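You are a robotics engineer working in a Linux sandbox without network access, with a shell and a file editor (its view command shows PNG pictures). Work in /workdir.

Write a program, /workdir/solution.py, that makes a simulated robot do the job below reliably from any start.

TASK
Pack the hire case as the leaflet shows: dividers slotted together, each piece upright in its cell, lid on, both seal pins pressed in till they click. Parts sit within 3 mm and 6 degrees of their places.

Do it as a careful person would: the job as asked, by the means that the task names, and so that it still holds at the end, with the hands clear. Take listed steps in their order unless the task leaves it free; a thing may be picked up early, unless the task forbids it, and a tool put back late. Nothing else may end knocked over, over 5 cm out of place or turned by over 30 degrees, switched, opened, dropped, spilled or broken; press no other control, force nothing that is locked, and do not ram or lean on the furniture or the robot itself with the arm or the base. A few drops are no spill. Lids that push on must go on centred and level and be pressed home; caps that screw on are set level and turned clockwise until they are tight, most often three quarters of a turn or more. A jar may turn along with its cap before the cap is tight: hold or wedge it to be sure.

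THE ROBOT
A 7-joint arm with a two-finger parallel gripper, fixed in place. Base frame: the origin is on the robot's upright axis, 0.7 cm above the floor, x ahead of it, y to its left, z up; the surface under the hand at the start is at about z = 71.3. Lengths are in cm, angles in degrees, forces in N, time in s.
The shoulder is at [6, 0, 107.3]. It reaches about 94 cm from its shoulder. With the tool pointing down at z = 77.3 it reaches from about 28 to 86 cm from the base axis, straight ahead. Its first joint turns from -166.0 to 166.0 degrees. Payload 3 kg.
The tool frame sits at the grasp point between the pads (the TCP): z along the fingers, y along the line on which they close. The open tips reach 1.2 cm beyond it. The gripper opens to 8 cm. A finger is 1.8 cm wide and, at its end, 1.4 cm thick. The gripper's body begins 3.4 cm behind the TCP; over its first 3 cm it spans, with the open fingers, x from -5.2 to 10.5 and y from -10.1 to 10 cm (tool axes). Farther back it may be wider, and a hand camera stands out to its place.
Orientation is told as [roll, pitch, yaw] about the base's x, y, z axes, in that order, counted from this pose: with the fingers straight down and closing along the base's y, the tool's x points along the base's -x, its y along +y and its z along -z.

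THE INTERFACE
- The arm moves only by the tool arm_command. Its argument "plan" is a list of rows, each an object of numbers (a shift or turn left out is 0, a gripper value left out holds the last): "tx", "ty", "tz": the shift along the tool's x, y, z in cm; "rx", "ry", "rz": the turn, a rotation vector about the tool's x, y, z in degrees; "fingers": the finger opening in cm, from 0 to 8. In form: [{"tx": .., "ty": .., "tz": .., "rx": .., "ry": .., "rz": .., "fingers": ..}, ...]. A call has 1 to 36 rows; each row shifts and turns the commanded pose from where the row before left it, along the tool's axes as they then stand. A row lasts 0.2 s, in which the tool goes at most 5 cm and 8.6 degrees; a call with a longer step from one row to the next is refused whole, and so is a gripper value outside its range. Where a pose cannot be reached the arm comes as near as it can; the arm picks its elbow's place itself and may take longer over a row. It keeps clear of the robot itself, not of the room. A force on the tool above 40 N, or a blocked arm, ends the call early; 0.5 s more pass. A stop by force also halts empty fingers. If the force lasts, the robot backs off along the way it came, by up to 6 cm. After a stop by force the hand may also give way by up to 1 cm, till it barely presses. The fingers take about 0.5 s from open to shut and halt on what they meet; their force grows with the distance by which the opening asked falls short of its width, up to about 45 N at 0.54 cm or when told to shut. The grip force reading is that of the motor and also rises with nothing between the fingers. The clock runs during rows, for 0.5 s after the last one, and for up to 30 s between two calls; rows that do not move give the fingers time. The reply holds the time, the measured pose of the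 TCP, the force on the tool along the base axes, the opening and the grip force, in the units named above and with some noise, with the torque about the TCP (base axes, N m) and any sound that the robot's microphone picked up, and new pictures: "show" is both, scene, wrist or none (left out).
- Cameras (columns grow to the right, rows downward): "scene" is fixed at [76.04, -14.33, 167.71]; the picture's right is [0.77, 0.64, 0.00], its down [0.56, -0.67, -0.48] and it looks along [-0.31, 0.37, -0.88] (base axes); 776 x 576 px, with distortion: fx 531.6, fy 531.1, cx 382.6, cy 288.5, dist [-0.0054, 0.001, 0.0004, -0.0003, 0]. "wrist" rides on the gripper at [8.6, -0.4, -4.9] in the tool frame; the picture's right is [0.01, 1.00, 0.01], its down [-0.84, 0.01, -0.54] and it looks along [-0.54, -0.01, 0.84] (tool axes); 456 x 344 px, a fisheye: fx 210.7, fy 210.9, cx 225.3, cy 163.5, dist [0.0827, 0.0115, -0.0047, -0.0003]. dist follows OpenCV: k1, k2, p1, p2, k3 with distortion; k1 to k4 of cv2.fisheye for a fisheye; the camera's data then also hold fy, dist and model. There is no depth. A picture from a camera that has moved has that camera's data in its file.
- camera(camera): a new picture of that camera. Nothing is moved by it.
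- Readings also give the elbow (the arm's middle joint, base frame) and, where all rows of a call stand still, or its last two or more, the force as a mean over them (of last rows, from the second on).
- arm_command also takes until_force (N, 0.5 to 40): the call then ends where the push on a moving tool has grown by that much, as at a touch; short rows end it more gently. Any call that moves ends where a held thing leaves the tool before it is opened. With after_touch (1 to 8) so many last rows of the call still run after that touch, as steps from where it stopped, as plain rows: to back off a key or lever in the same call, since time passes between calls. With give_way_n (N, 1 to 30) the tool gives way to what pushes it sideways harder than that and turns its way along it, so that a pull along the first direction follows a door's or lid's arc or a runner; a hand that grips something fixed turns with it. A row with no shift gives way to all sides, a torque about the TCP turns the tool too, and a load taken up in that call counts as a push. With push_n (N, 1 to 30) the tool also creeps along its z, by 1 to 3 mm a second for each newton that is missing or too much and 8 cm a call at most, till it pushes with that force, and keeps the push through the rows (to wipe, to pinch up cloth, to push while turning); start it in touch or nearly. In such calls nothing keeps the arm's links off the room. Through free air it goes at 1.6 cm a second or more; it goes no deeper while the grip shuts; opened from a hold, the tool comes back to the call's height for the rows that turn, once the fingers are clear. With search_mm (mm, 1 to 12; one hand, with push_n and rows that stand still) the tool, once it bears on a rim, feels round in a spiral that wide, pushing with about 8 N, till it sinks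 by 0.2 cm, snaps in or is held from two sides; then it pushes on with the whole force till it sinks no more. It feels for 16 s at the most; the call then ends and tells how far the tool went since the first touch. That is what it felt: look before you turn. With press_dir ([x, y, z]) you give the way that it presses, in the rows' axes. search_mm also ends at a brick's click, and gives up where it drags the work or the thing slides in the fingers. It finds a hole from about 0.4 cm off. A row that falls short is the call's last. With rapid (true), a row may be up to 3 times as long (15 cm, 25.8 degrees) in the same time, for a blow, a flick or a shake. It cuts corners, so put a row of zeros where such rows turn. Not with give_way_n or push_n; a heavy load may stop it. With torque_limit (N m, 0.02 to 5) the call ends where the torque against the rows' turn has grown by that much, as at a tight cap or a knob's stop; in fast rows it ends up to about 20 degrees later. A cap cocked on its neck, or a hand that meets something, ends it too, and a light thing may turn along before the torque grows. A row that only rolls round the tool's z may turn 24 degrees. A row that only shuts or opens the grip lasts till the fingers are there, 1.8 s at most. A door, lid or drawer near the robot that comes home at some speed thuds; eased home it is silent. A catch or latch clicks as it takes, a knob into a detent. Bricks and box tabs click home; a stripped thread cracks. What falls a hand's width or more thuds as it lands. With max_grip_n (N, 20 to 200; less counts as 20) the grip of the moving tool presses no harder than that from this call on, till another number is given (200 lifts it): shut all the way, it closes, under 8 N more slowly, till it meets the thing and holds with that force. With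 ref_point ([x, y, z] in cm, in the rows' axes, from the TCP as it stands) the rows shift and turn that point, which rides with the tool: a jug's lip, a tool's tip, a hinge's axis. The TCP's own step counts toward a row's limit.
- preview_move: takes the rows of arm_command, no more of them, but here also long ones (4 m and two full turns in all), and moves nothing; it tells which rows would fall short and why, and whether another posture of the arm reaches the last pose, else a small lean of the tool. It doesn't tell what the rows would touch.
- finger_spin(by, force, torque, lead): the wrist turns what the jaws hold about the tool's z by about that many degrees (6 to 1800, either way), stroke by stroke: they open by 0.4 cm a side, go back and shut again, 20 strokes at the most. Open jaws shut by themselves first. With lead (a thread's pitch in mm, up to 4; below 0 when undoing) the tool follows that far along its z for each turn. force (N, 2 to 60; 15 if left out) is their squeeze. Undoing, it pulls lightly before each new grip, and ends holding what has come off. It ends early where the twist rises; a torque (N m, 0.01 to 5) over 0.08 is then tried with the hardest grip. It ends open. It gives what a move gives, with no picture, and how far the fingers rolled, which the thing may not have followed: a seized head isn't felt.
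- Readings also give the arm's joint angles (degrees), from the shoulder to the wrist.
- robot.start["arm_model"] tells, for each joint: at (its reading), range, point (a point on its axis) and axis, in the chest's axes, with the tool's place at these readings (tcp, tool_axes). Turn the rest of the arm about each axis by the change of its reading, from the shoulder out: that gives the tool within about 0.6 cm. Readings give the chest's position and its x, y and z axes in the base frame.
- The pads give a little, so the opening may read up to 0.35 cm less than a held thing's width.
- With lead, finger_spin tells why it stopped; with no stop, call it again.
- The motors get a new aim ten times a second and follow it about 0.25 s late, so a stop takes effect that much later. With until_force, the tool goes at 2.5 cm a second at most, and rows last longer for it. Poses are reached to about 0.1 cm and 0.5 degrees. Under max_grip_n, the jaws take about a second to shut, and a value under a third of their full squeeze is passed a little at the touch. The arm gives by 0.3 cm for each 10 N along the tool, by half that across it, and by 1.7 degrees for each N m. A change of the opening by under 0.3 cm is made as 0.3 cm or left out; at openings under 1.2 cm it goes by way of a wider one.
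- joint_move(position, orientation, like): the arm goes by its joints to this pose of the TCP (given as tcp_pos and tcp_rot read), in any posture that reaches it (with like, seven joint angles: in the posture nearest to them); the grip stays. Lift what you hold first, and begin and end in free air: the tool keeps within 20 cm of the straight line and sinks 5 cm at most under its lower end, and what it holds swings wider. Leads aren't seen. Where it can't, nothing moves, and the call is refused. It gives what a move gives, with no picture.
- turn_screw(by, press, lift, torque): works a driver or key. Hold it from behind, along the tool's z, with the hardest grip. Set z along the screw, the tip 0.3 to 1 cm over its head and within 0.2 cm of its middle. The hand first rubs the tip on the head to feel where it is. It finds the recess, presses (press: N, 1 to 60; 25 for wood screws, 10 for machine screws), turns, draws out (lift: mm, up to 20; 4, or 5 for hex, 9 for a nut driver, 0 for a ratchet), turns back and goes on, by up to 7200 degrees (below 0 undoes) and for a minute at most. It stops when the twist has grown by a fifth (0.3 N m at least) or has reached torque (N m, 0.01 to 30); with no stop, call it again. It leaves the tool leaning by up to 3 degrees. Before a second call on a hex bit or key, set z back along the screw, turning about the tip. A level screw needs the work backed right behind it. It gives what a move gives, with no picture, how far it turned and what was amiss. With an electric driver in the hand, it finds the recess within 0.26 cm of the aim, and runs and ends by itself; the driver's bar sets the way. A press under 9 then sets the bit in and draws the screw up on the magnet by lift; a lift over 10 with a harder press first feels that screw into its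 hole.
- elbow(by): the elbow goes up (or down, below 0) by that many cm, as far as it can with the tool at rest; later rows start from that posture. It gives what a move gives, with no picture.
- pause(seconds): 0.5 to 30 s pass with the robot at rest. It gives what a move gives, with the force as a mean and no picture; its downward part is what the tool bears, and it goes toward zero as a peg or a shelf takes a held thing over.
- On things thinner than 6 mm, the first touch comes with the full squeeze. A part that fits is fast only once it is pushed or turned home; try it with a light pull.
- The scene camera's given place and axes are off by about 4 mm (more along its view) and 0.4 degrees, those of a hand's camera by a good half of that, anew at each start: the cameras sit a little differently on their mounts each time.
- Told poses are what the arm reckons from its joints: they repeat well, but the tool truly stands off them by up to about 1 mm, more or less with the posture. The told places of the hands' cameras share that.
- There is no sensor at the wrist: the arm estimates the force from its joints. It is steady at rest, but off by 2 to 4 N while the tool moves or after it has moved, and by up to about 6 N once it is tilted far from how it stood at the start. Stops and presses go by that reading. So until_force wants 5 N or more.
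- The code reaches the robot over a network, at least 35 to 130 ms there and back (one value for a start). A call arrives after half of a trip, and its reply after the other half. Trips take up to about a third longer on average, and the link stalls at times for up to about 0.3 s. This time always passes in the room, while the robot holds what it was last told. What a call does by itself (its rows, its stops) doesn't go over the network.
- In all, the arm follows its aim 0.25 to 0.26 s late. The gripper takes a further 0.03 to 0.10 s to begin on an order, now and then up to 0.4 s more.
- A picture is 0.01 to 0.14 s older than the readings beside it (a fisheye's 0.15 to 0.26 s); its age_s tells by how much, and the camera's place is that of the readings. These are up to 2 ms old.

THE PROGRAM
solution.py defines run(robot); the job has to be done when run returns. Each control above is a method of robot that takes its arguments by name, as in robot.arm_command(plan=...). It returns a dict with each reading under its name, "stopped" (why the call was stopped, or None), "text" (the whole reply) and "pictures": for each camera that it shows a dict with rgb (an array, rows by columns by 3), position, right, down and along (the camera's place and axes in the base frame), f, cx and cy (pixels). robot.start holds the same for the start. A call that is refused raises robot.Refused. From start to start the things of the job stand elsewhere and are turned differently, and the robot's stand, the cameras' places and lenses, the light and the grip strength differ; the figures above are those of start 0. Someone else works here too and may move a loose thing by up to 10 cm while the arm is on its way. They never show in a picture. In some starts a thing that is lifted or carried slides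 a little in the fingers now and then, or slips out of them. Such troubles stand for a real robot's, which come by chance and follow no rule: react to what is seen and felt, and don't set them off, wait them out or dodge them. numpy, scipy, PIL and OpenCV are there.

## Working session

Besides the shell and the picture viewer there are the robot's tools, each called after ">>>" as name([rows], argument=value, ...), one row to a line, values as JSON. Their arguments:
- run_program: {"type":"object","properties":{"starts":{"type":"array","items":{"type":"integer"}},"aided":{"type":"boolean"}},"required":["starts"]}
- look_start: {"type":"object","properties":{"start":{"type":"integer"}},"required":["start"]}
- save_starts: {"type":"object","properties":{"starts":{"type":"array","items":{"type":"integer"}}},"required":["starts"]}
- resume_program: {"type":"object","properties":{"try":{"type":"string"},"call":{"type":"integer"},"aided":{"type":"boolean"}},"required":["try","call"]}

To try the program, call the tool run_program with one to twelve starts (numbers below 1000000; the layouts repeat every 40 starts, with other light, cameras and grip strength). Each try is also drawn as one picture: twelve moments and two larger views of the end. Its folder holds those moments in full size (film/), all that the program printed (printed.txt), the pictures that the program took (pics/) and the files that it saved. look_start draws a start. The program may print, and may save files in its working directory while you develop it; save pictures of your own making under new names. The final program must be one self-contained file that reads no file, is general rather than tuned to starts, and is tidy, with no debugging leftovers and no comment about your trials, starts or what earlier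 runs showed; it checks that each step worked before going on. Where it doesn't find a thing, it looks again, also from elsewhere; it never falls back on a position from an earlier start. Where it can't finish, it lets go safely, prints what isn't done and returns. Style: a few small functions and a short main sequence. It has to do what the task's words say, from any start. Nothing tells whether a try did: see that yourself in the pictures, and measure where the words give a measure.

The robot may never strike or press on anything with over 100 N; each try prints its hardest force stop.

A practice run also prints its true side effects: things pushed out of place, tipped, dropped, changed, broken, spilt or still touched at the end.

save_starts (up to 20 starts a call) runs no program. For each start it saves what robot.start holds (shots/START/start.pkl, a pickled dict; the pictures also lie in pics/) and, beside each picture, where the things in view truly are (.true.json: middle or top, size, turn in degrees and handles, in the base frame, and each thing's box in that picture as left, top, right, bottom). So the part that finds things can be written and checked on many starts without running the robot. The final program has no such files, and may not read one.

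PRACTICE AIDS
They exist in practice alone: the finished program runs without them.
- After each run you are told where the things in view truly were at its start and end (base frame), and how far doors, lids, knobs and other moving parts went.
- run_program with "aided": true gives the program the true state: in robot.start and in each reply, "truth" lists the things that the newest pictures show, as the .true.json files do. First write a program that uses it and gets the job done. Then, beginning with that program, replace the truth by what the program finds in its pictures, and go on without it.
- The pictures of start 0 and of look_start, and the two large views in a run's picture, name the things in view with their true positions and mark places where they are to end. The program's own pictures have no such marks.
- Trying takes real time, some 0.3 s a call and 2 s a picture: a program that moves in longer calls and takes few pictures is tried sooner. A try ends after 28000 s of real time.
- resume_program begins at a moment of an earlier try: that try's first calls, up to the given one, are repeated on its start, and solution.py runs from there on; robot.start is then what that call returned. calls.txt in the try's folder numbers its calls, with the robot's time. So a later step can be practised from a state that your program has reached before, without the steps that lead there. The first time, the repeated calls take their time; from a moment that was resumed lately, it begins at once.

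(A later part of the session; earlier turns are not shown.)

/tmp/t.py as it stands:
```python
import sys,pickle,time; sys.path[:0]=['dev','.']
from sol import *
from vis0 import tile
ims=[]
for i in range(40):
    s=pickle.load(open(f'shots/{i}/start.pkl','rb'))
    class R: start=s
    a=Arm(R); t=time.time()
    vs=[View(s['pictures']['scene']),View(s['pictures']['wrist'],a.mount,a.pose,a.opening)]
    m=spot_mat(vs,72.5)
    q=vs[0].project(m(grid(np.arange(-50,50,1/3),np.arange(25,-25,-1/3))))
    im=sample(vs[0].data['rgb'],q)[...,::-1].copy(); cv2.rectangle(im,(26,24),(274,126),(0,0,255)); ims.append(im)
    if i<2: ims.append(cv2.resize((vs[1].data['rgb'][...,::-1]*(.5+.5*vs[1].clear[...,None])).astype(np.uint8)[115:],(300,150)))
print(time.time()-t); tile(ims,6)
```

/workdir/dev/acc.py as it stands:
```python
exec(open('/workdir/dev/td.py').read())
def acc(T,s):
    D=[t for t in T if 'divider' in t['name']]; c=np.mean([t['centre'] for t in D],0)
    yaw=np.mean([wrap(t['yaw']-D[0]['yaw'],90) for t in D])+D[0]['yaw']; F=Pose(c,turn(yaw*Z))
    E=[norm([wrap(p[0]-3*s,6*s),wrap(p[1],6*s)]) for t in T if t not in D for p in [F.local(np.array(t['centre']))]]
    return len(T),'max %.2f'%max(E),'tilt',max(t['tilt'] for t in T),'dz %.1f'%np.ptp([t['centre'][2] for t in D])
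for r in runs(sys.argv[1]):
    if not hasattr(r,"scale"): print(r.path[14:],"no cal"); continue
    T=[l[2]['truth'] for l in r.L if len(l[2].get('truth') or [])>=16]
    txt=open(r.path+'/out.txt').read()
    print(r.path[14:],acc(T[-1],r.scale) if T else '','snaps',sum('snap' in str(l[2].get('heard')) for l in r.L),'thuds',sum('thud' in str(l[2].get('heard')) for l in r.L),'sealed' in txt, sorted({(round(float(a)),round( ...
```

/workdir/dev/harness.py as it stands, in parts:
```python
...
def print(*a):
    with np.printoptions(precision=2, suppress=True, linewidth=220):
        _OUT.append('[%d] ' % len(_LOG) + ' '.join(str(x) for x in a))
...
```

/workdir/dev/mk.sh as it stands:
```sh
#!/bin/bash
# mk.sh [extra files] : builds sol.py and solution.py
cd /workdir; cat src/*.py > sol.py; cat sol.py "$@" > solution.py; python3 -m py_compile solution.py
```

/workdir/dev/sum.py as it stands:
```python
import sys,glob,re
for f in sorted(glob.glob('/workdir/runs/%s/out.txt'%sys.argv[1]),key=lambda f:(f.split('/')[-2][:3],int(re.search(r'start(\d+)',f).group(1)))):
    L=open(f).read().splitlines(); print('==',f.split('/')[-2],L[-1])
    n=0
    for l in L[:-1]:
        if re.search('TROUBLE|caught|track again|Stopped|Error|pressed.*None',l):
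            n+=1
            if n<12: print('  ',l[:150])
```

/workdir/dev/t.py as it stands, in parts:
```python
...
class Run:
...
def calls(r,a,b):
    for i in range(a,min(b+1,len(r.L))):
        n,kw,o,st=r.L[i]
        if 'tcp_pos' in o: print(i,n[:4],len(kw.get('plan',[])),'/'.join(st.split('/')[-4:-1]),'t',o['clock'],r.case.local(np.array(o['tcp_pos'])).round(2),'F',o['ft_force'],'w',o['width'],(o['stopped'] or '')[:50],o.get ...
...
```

```bash
cd /workdir && python3 dev/sum.py '051_*' | cut -c1-150; python3 dev/acc.py '051_*' | cut -c1-200; grep -c "packed and sealed" runs/051_*/out.txt
```

```text
== 051_start122 cpu 64 calls 543 pics 162
   [242] TROUBLE stopped in row 5: the held thing left the tool; the commanded pose is now the measured one
== 051_start123 cpu 57 calls 495 pics 148
== 051_start124 cpu 65 calls 596 pics 186
   [547] TROUBLE the fingers missed
== 051_start125 cpu 89 calls 652 pics 204
   [74] TROUBLE stopped in row 5: the held thing left the tool; the commanded pose is now the measured one
== 051_start126 cpu 94 calls 677 pics 256
   [177] TROUBLE stopped in row 4: the held thing left the tool; the commanded pose is now the measured one
   [261] TROUBLE stopped in row 4: the held thing left the tool; the commanded pose is now the measured one
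   [403] TROUBLE stopped in row 8: the held thing left the tool; the commanded pose is now the measured one
== 051_start127 cpu 56 calls 489 pics 147
== 051_start128 cpu 68 calls 577 pics 166
   [455] TROUBLE the pin has moved
== 051_start129 cpu 67 calls 550 pics 173
   [222] TROUBLE the votive glass has moved
== 051_start130 cpu 69 calls 566 pics 165
== 051_start131 cpu 69 calls 586 pics 186
   [229] TROUBLE the fingers missed
   [431]   track again [-0.01  0.    0.  ] -0.02 0.86
   [532] TROUBLE something is in the hand's way
== 051_start132 cpu 82 calls 589 pics 200
   [94]   caught [0.22 0.05 3.12]
   [428]   track again [-0.09  0.02  0.  ] 0.09 0.86
== 051_start133 cpu 57 calls 578 pics 166
   [249] TROUBLE stopped in row 5: the held thing left the tool; the commanded pose is now the measured one
051_start122 (16, 'max 0.18', 'tilt', 0, 'dz 0.0') snaps 2 thuds 0 True [(-20, -23), (1, -19)]
051_start123 (16, 'max 0.19', 'tilt', 0, 'dz 0.0') snaps 2 thuds 0 True [(-1, -20), (15, -19)]
051_start124 (16, 'max 0.18', 'tilt', 0, 'dz 0.0') snaps 2 thuds 0 True [(5, 19), (11, -24)]
051_start125 (16, 'max 0.16', 'tilt', 0, 'dz 0.0') snaps 2 thuds 0 True [(-10, -13), (7, -13)]
051_start126 (16, 'max 0.17', 'tilt', 0, 'dz 0.0') snaps 2 thuds 0 True [(-17, -25), (-10, -16)]
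051_start127 (16, 'max 0.21', 'tilt', 1, 'dz 0.0') snaps 2 thuds 0 True [(-19, -24), (-14, -13)]
051_start128 (16, 'max 0.14', 'tilt', 0, 'dz 0.0') snaps 2 thuds 0 True [(-9, -22), (6, -20)]
051_start129 (16, 'max 0.23', 'tilt', 0, 'dz 0.0') snaps 2 thuds 0 True [(-10, -19), (1, -21)]
051_start130 (16, 'max 0.15', 'tilt', 0, 'dz 0.0') snaps 2 thuds 0 True [(-7, -21), (10, -19)]
051_start131 (16, 'max 0.19', 'tilt', 1, 'dz 0.0') snaps 2 thuds 0 True [(4, -26), (20, -9)]
051_start132 (16, 'max 0.14', 'tilt', 0, 'dz 0.0') snaps 2 thuds 0 True [(3, -14), (8, -23)]
051_start133 (16, 'max 0.23', 'tilt', 0, 'dz 0.0') snaps 2 thuds 0 True [(-17, -17), (23, -20)]
runs/051_start122/out.txt:1
runs/051_start123/out.txt:1
runs/051_start124/out.txt:1
runs/051_start125/out.txt:1
runs/051_start126/out.txt:1
runs/051_start127/out.txt:1
runs/051_start128/out.txt:1
runs/051_start129/out.txt:1
runs/051_start130/out.txt:1
runs/051_start131/out.txt:1
runs/051_start132/out.txt:1
runs/051_start133/out.txt:1
```

```bash
cd /workdir; p(){ awk -v a=$2 -v b=$3 '{n=substr($1,2)+0; if(n>=a&&n<=b) print}' runs/051_start$1/out.txt | cut -c1-170; echo; }; p 124 535 550; p 131 224 230; p 131 522 545; cat > /tmp/v.py <<'EOF'
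exec(open('/workdir/dev/td.py').read())
r=Run('051_start124'); calls(r,542,547)
r=Run('051_start131'); calls(r,227,228); calls(r,529,531)
for n in ('032_start54','036_start70','042_start108','045_start92','045_start120'):
    r=Run(n); print(n)
    for i,l in enumerate(r.L):
        if 'passed its limit' in (l[2].get('stopped') or ''):
            calls(r,i-1,i); print('   ',l[2]['stopped'][:80],[round(x.get('fingers',-1),2) for x in l[1]['plan']][:12], l[3][-90:])
EOF
python3 /tmp/v.py | cut -c1-260
```

```text
[536]   lid at [-0.04 -0.02 -0.11] -0.07 0.75
[542] pin [ 4.77 19.12  0.37] 23 90 0.81
[544]   grasp [ 1.14 -0.22 -0.23] [ 47.  83.  74. 188.   4. -28.] 3.9 1.6 7.2 relook [ 0.   -0.01  0.09] 0.98
[547] TROUBLE the fingers missed

[224]   seen [0.01 0.08] 0.98 0.97
[226] votive glass [ 37.81 -12.82   0.  ] 0 grasp [48. 51.  0. -0.] 2.6 relook [ 0.05 -0.12] 0.87
[229] TROUBLE the fingers missed

[522]   down [ 0.    0.03 -0.04] [-0.17  0.1  -0.2 ] 3.9
[528] pin [ 33.88 -12.16   1.03] 90 90 0.89
[530]   grasp [0.6 0.  1.1] [ 29.  49.  75.  18. -15.  48.] 2.1 3.0 0 relook [ 0.   -0.02 -0.04] 1.0
[532] TROUBLE something is in the hand's way
[534]   seen [-0.01  0.06  1.34] 0.02
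[536]   lid at [ 0.01 -0.15 -0.1 ] -0.06 0.86
[539] pin [ 29.74 -12.11   1.03] 121 90 0.97
[541] pin [ 33.88 -12.16   1.03] 90 90 0.89
[543]   grasp [0.6 0.  1.1] [ 35.  47.  75.  42. -34.  37.] 2.1 1.6 0 relook [ 0.   -0.05 -0.08] 1.0

543 arm_ 18 look_from/go/follow t 1319.9 [ 4.51 18.95  9.48] F [2.2, 2.8, 0.2] w 5.48   P
544 arm_ 12 lower/feel/follow t 1322.8 [ 4.63 19.02  3.51] F [-1.0, 1.1, 3.2] w 5.48   
545 arm_ 7 lower/feel/follow t 1324.8 [ 4.58 18.93  1.48] F [0.7, 2.1, 1.3] w 5.48   
546 arm_ 11 close/close_on/grip t 1327.6 [ 4.58 18.94  1.53] F [0.1, 2.4, 1.5] w 1.54   
547 arm_ 4 let_go/release/grip t 1329.7 [ 4.58 18.94  1.53] F [0.0, 2.2, 1.4] w 5.45   
227 arm_ 7 lower/feel/follow t 641.9 [ 38.01 -12.72   5.56] F [0.4, 0.2, 0.1] w 7.4   
228 arm_ 12 close/close_on/grip t 645.2 [ 38.   -12.73   5.57] F [0.4, 0.2, 0.1] w 1.8   
529 arm_ 24 look_from/go/follow t 1367.1 [ 33.94 -10.96   9.65] F [-0.6, 1.2, 2.0] w 5.1   P
530 arm_ 13 lower/feel/follow t 1370.4 [ 34.   -11.05   3.7 ] F [1.6, 0.1, 1.9] w 5.1   
531 arm_ 7 lower/feel/follow t 1371.8 [ 34.   -11.02   3.4 ] F [2.2, -0.2, 2.1] w 5.09 stopped in row 3: the force on the tool changed by  
032_start54
45 arm_ 7 lower/feel/follow t 167.4 [-31.43  -8.92   3.13] F [-0.4, 0.1, 0.8] w 0.97   
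46 arm_ 6 take/close_on/grip t 168.8 [-33.57  -5.6    6.71] F [-0.8, 4.4, 4.7] w 1.87 stopped in row 5: the force on the tool passed its  
    stopped in row 5: the force on the tool passed its limit at 852 N (the readings  [0.35, 0.35, 0.35, 0.03, 0.03, 0.03] pack_dividers/persist/bring_divider/take_divider/pinch_divider/take/close_on/grip/_command
63 arm_ 20 look_at/look_from/follow t 228.3 [40.42  2.87 15.22] F [-0.4, 0.1, -0.1] w 8.0   P
64 arm_ 19 look_at/look_from/follow t 231.2 [38.42  2.74 14.43] F [0.2, -0.7, -2.1] w 7.69 stopped in row 12: the force on the tool passed it  P
    stopped in row 12: the force on the tool passed its limit at 45 N (the readings  [8.0, -1, -1, -1, -1, -1, -1, -1, -1, -1, -1, -1] ivider/take_divider/survey_table/survey_cups/examine_cup/look_at/look_from/follow/_command
036_start70
104 arm_ 7 lower/feel/follow t 308.9 [-30.57 -14.43   3.29] F [1.7, 0.1, 0.1] w 0.97   
105 arm_ 6 take/close_on/grip t 310.4 [-30.54 -14.23   3.9 ] F [1.5, -3.6, 15.0] w 0.21 stopped in row 4: the force on the tool passed its  
    stopped in row 4: the force on the tool passed its limit at 42 N (the readings a [0.35, 0.35, 0.35, 0.03, 0.03, 0.03] pack_dividers/persist/bring_divider/take_divider/pinch_divider/take/close_on/grip/_command
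042_start108
98 arm_ 7 lower/feel/follow t 283.5 [-28.69 -14.33   3.22] F [-1.2, -0.2, -0.8] w 1.01   
99 arm_ 6 close/close_on/grip t 285.4 [-28.68 -14.33   3.24] F [-0.9, 0.0, -1.0] w 0.36 stopped in row 4: the force on the tool passed its  
    stopped in row 4: the force on the tool passed its limit at 40 N (the readings a [0.35, 0.35, 0.35, 0.03, 0.03, 0.03] ividers/persist/bring_divider/take_divider/pinch_divider/take/close/close_on/grip/_command
045_start92
161 arm_ 7 lower/feel/follow t 435.3 [-29.78 -14.98   3.22] F [0.8, 0.6, 0.7] w 1.59   
162 arm_ 7 close/close_on/grip t 437.2 [-29.78 -15.02   3.19] F [0.6, 1.5, 1.0] w 0.38 stopped in row 6: the force on the tool passed its  
    stopped in row 6: the force on the tool passed its limit at 40 N (the readings a [0.95, 0.35, 0.35, 0.35, 0.03, 0.03, 0.03] ividers/persist/bring_divider/take_divider/pinch_divider/take/close/close_on/grip/_command
045_start120
38 arm_ 7 lower/feel/follow t 143.5 [-27.6    2.46   5.15] F [-0.1, -0.1, 2.4] w 3.54   
39 arm_ 10 close/close_on/grip t 145.5 [-27.56   2.51   5.06] F [0.2, 0.8, 1.0] w 1.29 stopped in row 7: the force on the tool passed its  
    stopped in row 7: the force on the tool passed its limit at 40 N (the readings a [3.0, 2.4, 1.8, 1.2, 1.2, 1.2, 0.88, 0.36, 0.36, 0.36] ck_dividers/persist/bring_divider/take_divider/slide_lid/take/close/close_on/grip/_command
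```

```bash
cd /workdir && grep -v "#D" src/g_dividers.py
```

```text
# ---------------------------------------------------------------- step 2: the dividers

DIVIDER_PLACES = [(LONG, 0, 3, 0), (LONG, 0, -3, 0), (SHORT, 0, 0, 90), (SHORT, -6, 0, 90), (SHORT, 6, 0, 90)]
PINCH_FROM_END, SCOOP_FROM_END = 2.25, 0.9
PARKING = np.array([0, -5.5, LID[2]])       # where a divider is stood on the lid


def across(pose, divider):
    return abs(pose.local(divider.pose.p)[1])


def survey_lid(bench):
    """Finds the lid. Returns views of it and the dividers that stand on it."""
    scale = bench.scale
    locate_lid(bench)
    views = [bench.look_along(bench.lid @ Pose(y * Y), 26, period=180) for y in (7, -7)]
    for view in views:
        view.blot(view.clear, bench.lid(scale * handle_solid()))
    top = bench.lid @ Pose(scale * LID[2] * Z)
    return views, list(find_dividers(views, top, (-15, 15), (-10, 10), scale, (0,)))


def survey_store(bench):
    """Finds the lid and the loose dividers. One that is hidden by a fallen one is kept while its board shows."""
    scale, store = bench.scale, bench.store
    lid_views, fresh = survey_lid(bench)
    views = [bench.look_along(store.nudged([0, y, 0, 0, 0, 90]), 23) for y in (3, -5, -12)]
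    kept = [d for d in bench.dividers if not d.fallen and shows_board(views, d, scale)]
    fresh += find_dividers(views, store, (-26, 20), (-17, 17), scale, (0, CLIP_HEIGHT))
    bench.dividers = fresh + [old for old in kept if all(across(old.pose, new) > 1.3 for new in fresh)]
    for _ in range(3):
        spot = spot_fallen(lid_views + views, store, bench.dividers, scale)
        if not spot:
            break
        close = [bench.look_along(spot.nudged([x, 0, 0, 0, 0, yaw]), distance, slant)
                 for x, yaw, distance, slant in ((0, 90, 19, 4), (-6, 0, 21, 35), (6, 180, 21, 35))]
        others = [d for d in bench.dividers
                  if d.fallen or across(spot, d) > 2.5 or any(across(d.pose, old) < 0.4 for old in kept)]
        fallen = fit_fallen(lid_views + views + close, spot, others, scale)
        if not shows_board(close, replace(fallen, length=0.8 * fallen.length), scale):
            break
        bench.dividers = others + [fallen]
    if not any(divider.fallen for divider in bench.dividers):
        bench.dividers = fresh


def shove_cost(bench, frame, x, limit):
    """What it takes to push a divider so far that it can be grasped at x; best away from the case."""
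    beyond = abs(x) - limit
    return (beyond > 0.01) * (DETOUR + beyond / 2 + 2 * (x * frame.R[:, 0] @ bench.mat.R[:, 0] > 0))


def pinches(bench, divider):
    """Grasps of the top edge: best near the middle, worst where the fingers can't follow it into the case."""
    scale, end = bench.scale, bench.scale * divider.length / 2
    for x in np.r_[0, np.arange(end - PINCH_FROM_END + 4.2, 0.5, -0.3)]:
        inside = min(x, end - PINCH_FROM_END)
        at_slot = abs(wrap(inside - end, scale * CELL) - scale * WALL) < 1.5
        hindered = at_slot and divider.length == SHORT
        height = scale * DIVIDER_HEIGHT + TIP - (1.2 if hindered else 1.8)
        for side, yaw, slack in product((1, -1), (0, 180), (1.3, 0.7, 0.45)):
            cost = inside / 8 + 2 * hindered + at_slot + 0.3 / slack
            cost += 2 * shove_cost(bench, divider.pose, side * x, inside)
            yield Grasp(divider.pose, Pose(np.array([side * x, 0, height]), hand(yaw, 3)), WALL, slack, cost, divider)


def scoops(bench, divider):
    """Grasps from above that take in both long edges of a fallen divider, in a level frame on its lower one."""
    height, limit = bench.scale * DIVIDER_HEIGHT, bench.scale * divider.length / 2 - SCOOP_FROM_END
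    up = bench.lid.R[:, 2] if lid_gap(bench, divider) < -3 else Z
    pose = divider.pose.nudged([0, 0, height, 180, 0, 0]) if up @ divider.pose.R[:, 2] < 0 else divider.pose
    pose = pose.nudged([0, 0, 0, 0, 0, 180 * (up @ pose.R[:, 1] > 0)])
    rise, span = height * up @ pose.R[:, 2], -height * up @ pose.R[:, 1]
    frame = pose.nudged([0, 0, 0, heading([rise, span]), 0, 0])
    others = frame.local(bench.obstacles(but=divider))
    taken_in = others[(np.abs(others[:, 1] - span / 2) < span / 2 + 0.7) & (others[:, 2] > 0.4), 0]
    for x, side, yaw, slack in product(np.arange(limit + 12, 0, -0.3), (1, -1), (0, 180), (1.4, 0.7)):
        low, high = (frame.local(bench.ground(frame([side * x, y, 0]), 1.1))[2] for y in (-1.3, span + 1.3))
        grip = Pose(np.array([side * x, span / 2, max(low, 0) + TIP + 0.3]), hand(yaw))
        cost = 8 + min(x, limit) / 5 + 0.5 / slack + shove_cost(bench, frame, side * x, limit)
        if np.all(np.abs(taken_in - side * x) > FINGER_WIDTH / 2 + 0.3) and high - max(low, 0) < 0.2:
            yield Grasp(frame, grip, span + WALL * rise / height, slack, cost, divider)


def shove_divider(bench, grasp, distance):
    """Pushes a divider along its length towards a grasp, so that its end stands out from its neighbours."""
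    arm, divider, scale = bench.arm, grasp.thing, bench.scale
    pose = divider.pose.nudged([0, 0, 0, 0, 0, 180 * (divider.pose.local(grasp.pose.p)[0] < 0)])
    x, way, pushes = distance - scale * divider.length / 2 - FINGER_THICKNESS, towards(pose.yaw), []
    for share, y, yaw in product(np.arange(0.2, 1, 0.15), (0, 0.5, -0.5), (90, 270)):
        spot = pose([x, 0, share * DIVIDER_HEIGHT])
        grip = Pose(y * Y + max(0.6, bench.ground(spot)[2] - spot[2] + TIP + 0.3) * Z, hand(yaw))
        pushes.append(Grasp(Pose(spot, turn(pose.yaw * Z)), grip, 0, 0, abs(share - 0.5 - pose.R[2, 2] / 4) + abs(y)))
    cloud, stroke = bench.obstacles(but=divider), (distance + 1.4) * way
    pushes = [push for push in pushes if all(gaps(push.pose.shifted(-share * stroke), 0, cloud, 0).min() > -0.2
                                             for share in (1, 0.75, 0.5, 0.25))]
    push = bench.choose(pushes, 0.3, -0.2, but=divider)
    start = push.pose.shifted(-stroke)
    bench.go(bench.above(start, 10), fingers=0)
    if bench.lower(start):
        bench.dividers.remove(divider)
        bench.skim(push.grip.p[2] - 0.6)
        arm.feel(arm.aim.shifted(stroke), 8, 0.3)
        arm.shift(-0.8 * way, 0.3)
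    arm.shift(5 * Z)


def lid_gap(bench, divider):
    """How far a divider is from the lid's sides; well below zero where it is on the lid."""
    points = bench.lid.local(divider.pose(face_points(divider.length, bench.scale)))
    return outside(*points.T[:2], bench.scale * LID).min()


def lid_moves(bench, dividers):
    """Grasps of the lid, where it leaves no room for a finger beside one of the dividers and can still go back."""
    if any(-1 < lid_gap(bench, divider) < 2.2 for divider in dividers) and bench.mat.local(bench.lid.p)[1] < 11:
        yield from (replace(grasp, cost=grasp.cost + 1.5 * DETOUR) for grasp in lid_grasps(bench.lid, bench.scale))


def slide_lid(bench, grasp):
    """Slides the lid a finger's width away from the dividers."""
    bench.go(bench.above(grasp.pose, 11), fingers=grasp.opening)
    bench.take(grasp)
    bench.arm.feel(within_reach(bench.arm.aim.shifted(FINGER_WIDTH * bench.mat.R[:, 1] + 0.15 * Z)), 8, 0.3)
    bench.release(grasp.slack)


def rest_on_lid(bench, place):
    """Gives the divider in the hand a place on the lid, with either end of the lid as the x axis."""
    frames = [bench.lid.nudged([0, 0, 0, 0, 0, yaw]) @ place for yaw in (0, 180)]
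    bench.held = bench.choose([replace(bench.held, frame=frame, slack=1.4) for frame in frames], 0.1, -1)


def tip_off_handle(bench, side):
    """Nudges the lower edge of a divider off the lid's handle, and pushes that edge in until the divider stands."""
    arm, scale = bench.arm, bench.scale
    astride = min((bench.lid @ Pose((scale * LID[2] + TIP + 0.5) * Z, hand(yaw)) for yaw in (0, 180)), key=strain)
    opening, nudge = scale * DIVIDER_HEIGHT + 0.2, 1.15
    bench.go(astride.shifted(5 * Z), fingers=6.5)
    bench.reach(astride)
    arm.sink(1.0)
    arm.shift(0.75 * Z)
    arm.grip(*np.linspace(6, opening, 5))
    arm.shift(nudge * side, 0.15)
    arm.shift((scale * HANDLE[1] + WALL + 0.1 - opening / 2 - nudge) * side + 0.6 * Z, 0.1)
    arm.shift(0.8 * side, 0.1)
    arm.shift(5 * Z)


def scoop(bench, grasp):
    """Closes the fingers towards the lower edge of a fallen divider, which rights it if it is steep."""
    arm, way = bench.arm, -grasp.frame.R[:, 1]
    bench.go(bench.above(grasp.pose, 12), fingers=grasp.opening)
    bench.reach(grasp.pose)
    bench.skim(0.8 * (grasp.width - 2.7))
    at_rest = arm.force
    for opening in np.r_[np.arange(grasp.width, 0.8, -0.5), 0.5]:
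        arm.grip(opening)
        if norm(arm.force - at_rest) > 7:
            arm.grip(opening + 0.6, opening + 1.2)
            raise Trouble("a divider is caught")
        if arm.opening > opening + 0.2:
            break
        arm.shift(0.25 * way * (opening > 0.8))


def raise_divider(bench, grasp):
    """Takes a fallen divider to the lid: upright, or by its edges to lean it against the handle."""
    arm, divider, scale = bench.arm, grasp.thing, bench.scale
    scoop(bench, grasp)
    by_edges, up = arm.opening > 1, divider.pose.R[:, 2] @ grasp.frame.R
    width = arm.opening + 0.3 if by_edges else WALL
    arm.close_on(width)
    frame = Pose(divider.pose(scale * DIVIDER_HEIGHT / 2 * Z), grasp.frame.R) if by_edges else grasp.frame
    bench.held = replace(grasp, frame=frame, grip=Pose(frame.local(arm.pose.p) * [1, 0, 1], grasp.grip.R), width=width)
    if not bench.holding():
        raise Trouble("the fingers missed")
    bench.dividers.remove(divider)
    if by_edges:
        rest_on_lid(bench, Pose(scale * (HANDLE[2] + WALL) * Z))
    else:
        rest_on_lid(bench, Pose(scale * PARKING, turn(-25 * (up[2] < 0) * X)))       # upside down, it is to fall flat
    bench.lift()
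    side = -np.sign(up[1]) * bench.held.frame.R[:, 1]
    bench.let_go()
    if by_edges:
        tip_off_handle(bench, side)


def pinch_divider(bench, grasp):
    """Picks up a standing divider after a close look."""
    divider = grasp.thing
    targets = [grasp.frame([0, 0, DIVIDER_HEIGHT]) - aside * facing_away(grasp.frame).R[:, 1] for aside in (7, 2)]
    views = [bench.look_at(target, 19, polar(grasp.pose)[3], 0) for target in targets]
    fit = refine(views, grasp.frame, divider_model(divider.length, bench.scale), (0.15, 0.2, 0, 0, 0, 1), (3, 2))
    divider.pose = fit.pose
    if fit.support < 0.55 or norm(fit.pose.p - grasp.frame.p) > 0.3:
        raise Trouble("the divider has moved")
    grasp.frame = fit.pose
    bench.go(grasp.pose.shifted(5.5 * Z), fingers=grasp.opening)
    bench.take(grasp)
    bench.dividers.remove(divider)
    with suppress(NoRoom):
        rest_on_lid(bench, Pose(bench.scale * PARKING))
    bench.lift()


def take_divider(bench, length):
    """Gets a divider of this length into the hand, first making room or righting one where that is needed."""
    if not bench.cups:
        survey_table(bench)
    for _ in range(10):
        survey_store(bench)
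        dividers = [divider for divider in bench.dividers if divider.length == length or divider.fallen]
        if not dividers:
            raise Trouble("no such divider is to be seen")
        grasps = [(scoops if divider.fallen else pinches)(bench, divider) for divider in dividers]
        grasp = bench.choose(chain(lid_moves(bench, dividers), *grasps), 0.6)
        if not (divider := grasp.thing):
            slide_lid(bench, grasp)
            continue
        limit = bench.scale * divider.length / 2 - (SCOOP_FROM_END if divider.fallen else PINCH_FROM_END)
        beyond = abs(grasp.grip.p[0]) - limit
        if beyond > 0.01:
            shove_divider(bench, grasp, min(beyond + 1.2, 4.2))
        elif divider.fallen:
            raise_divider(bench, grasp)
        else:
            return pinch_divider(bench, grasp)
    raise Trouble("no divider can be made to stand ready")


def way_in(place, length, scale, play):
    """A divider's poses on its way past the rim: one corner dips in, moves up to the wall, and the other follows."""
    corner, rim = scale * length / 2, scale * (RIM[2] - FLOOR)
    steps = ((-play, 0.8, 6), (-play, -0.9, 6), (play - 0.2, -0.9, 4.5), (play - 0.07, -1.2, 0), (play - 0.25, -1.5, 0))
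    return [place.nudged([corner + x, 0, rim + z, 0, tilt, 0]) @ Pose(-corner * X) for x, z, tilt in steps]


def insert_divider(bench, length, x, y, yaw, play):
    """Lowers the divider in the hand into the case. Returns whether it came to rest with its slots engaged."""
    arm, grip = bench.arm, bench.held.grip
    yaw = min((yaw, yaw + 180), key=lambda angle: strain(bench.at(x, y, FLOOR, angle) @ grip))
    bench.track_case([bench.look_from(Pose(bench.case([0, 0, 17]), bench.at(x, y, 0, yaw).R @ grip.R))])
    place = bench.at(x, y, FLOOR, yaw)
    first, *others = [pose @ grip for pose in way_in(place, length, bench.scale, play)]
    bench.go(first.shifted(3 * Z))
    bench.lower(first)
    lag = (arm.aim.p - first.p) @ place.R[:, 1] * place.R[:, 1]
    for pose in others:
        arm.feel(pose.shifted(lag), 6, 0.25)
    for along in (0.1, -0.2, 0.3, -0.4, 0.2):
        arm.sink(RIM[2])
        if place.local(bench.load().p)[2] < 1.5:
            return True
        arm.shift(0.5 * Z + along * place.R[:, 0], 0.25)
    return False


def stow_divider(bench, *place):
    for play in (0.3, 0.45, 0.6):
        if play > 0.3:
            bench.regrip()
        if insert_divider(bench, *place, play):
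            return bench.release()
    raise Trouble("the divider doesn't go in")


def bring_divider(bench, length, x, y, yaw):
    take_divider(bench, length)
    stow_divider(bench, length, x, y, yaw)


def pull_divider(bench, views, divider):
    """Takes a jammed divider out of the case. It may be anywhere along its own line."""
    guesses = [divider.pose @ Pose(x * X) for x in np.arange(-4, 4.1, 0.4)]
    divider.pose = best_fit(views, guesses, divider_model(divider.length, bench.scale), (0.3, 0.1), (5, 3, 2)).pose
    bench.dividers.append(divider)
    pinch_divider(bench, bench.choose([grasp for grasp in pinches(bench, divider) if grasp.cost < DETOUR], 0.6))


def divider_is_in(bench, length, x, y, yaw):
    """Looks at a divider's place. One that stands proud is pressed down or, where that won't do, put in afresh."""
    model, pressed = divider_model(length, bench.scale), 0
    for _ in range(6):
        top = bench.at(x, y, FLOOR + DIVIDER_HEIGHT, yaw)
        views = [bench.look_along(top.nudged([0, 0, 0, 0, 0, 90]), 19, slant, 180) for slant in (3, 32)]
        bench.track_case(views)
        place = bench.at(x, y, FLOOR, yaw)
        guesses = [place.nudged([0, 0, z, 0, side * heading([length / 2, z]), 0])
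                   for z, side in product((0, 0.5, 1, 1.7), (0, 1, -1))]
        fit = best_fit(views, guesses[2:], model, (0.2, 0.2, 0.5, 0, 3, 1), (5, 3, 2))
        if fit.support < 0.6:
            return False
        proud, along = max((place.local(fit.pose(along * X))[2], along) for along in (CELL, -CELL))
        if proud < 0.2:
            return True
        if proud < 2.2 and pressed < 2:
            bench.press(top.nudged([along * (lean(fit.pose) > 1.5), 0, 0, 0, 0, 0]), proud, 15)
            pressed += 1
        else:
            pull_divider(bench, views, Divider(length, fit.pose))
            stow_divider(bench, length, x, y, yaw)
            pressed = 0
    raise Trouble("the divider doesn't go home")


def pack_dividers(bench):
    for place in DIVIDER_PLACES:
        persist(bench, bring_divider, divider_is_in, *place)
```

```bash
cd /workdir && dev/mk.sh && python3 dev/final.py && cp dev/final_solution.py solution.py && wc solution.py && grep -n "print(\|open(\|import " solution.py
```

```text
unused var differs {'zoom'}
unused var feature {'shown'}
2382 lines; over 120: 0 prints: 2
  2382  14395 111571 solution.py
6:from contextlib import suppress
7:from dataclasses import dataclass, field, replace
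8:from functools import cached_property, partial
9:from itertools import chain, islice, product
11:import cv2
12:import numpy as np
13:from scipy import ndimage
14:from scipy.optimize import least_squares
15:from scipy.spatial.transform import Rotation
2378:        print("The case is packed and sealed.")
2380:        print(f"Stopped because {trouble}. Not done: {', '.join(steps)}.")
```

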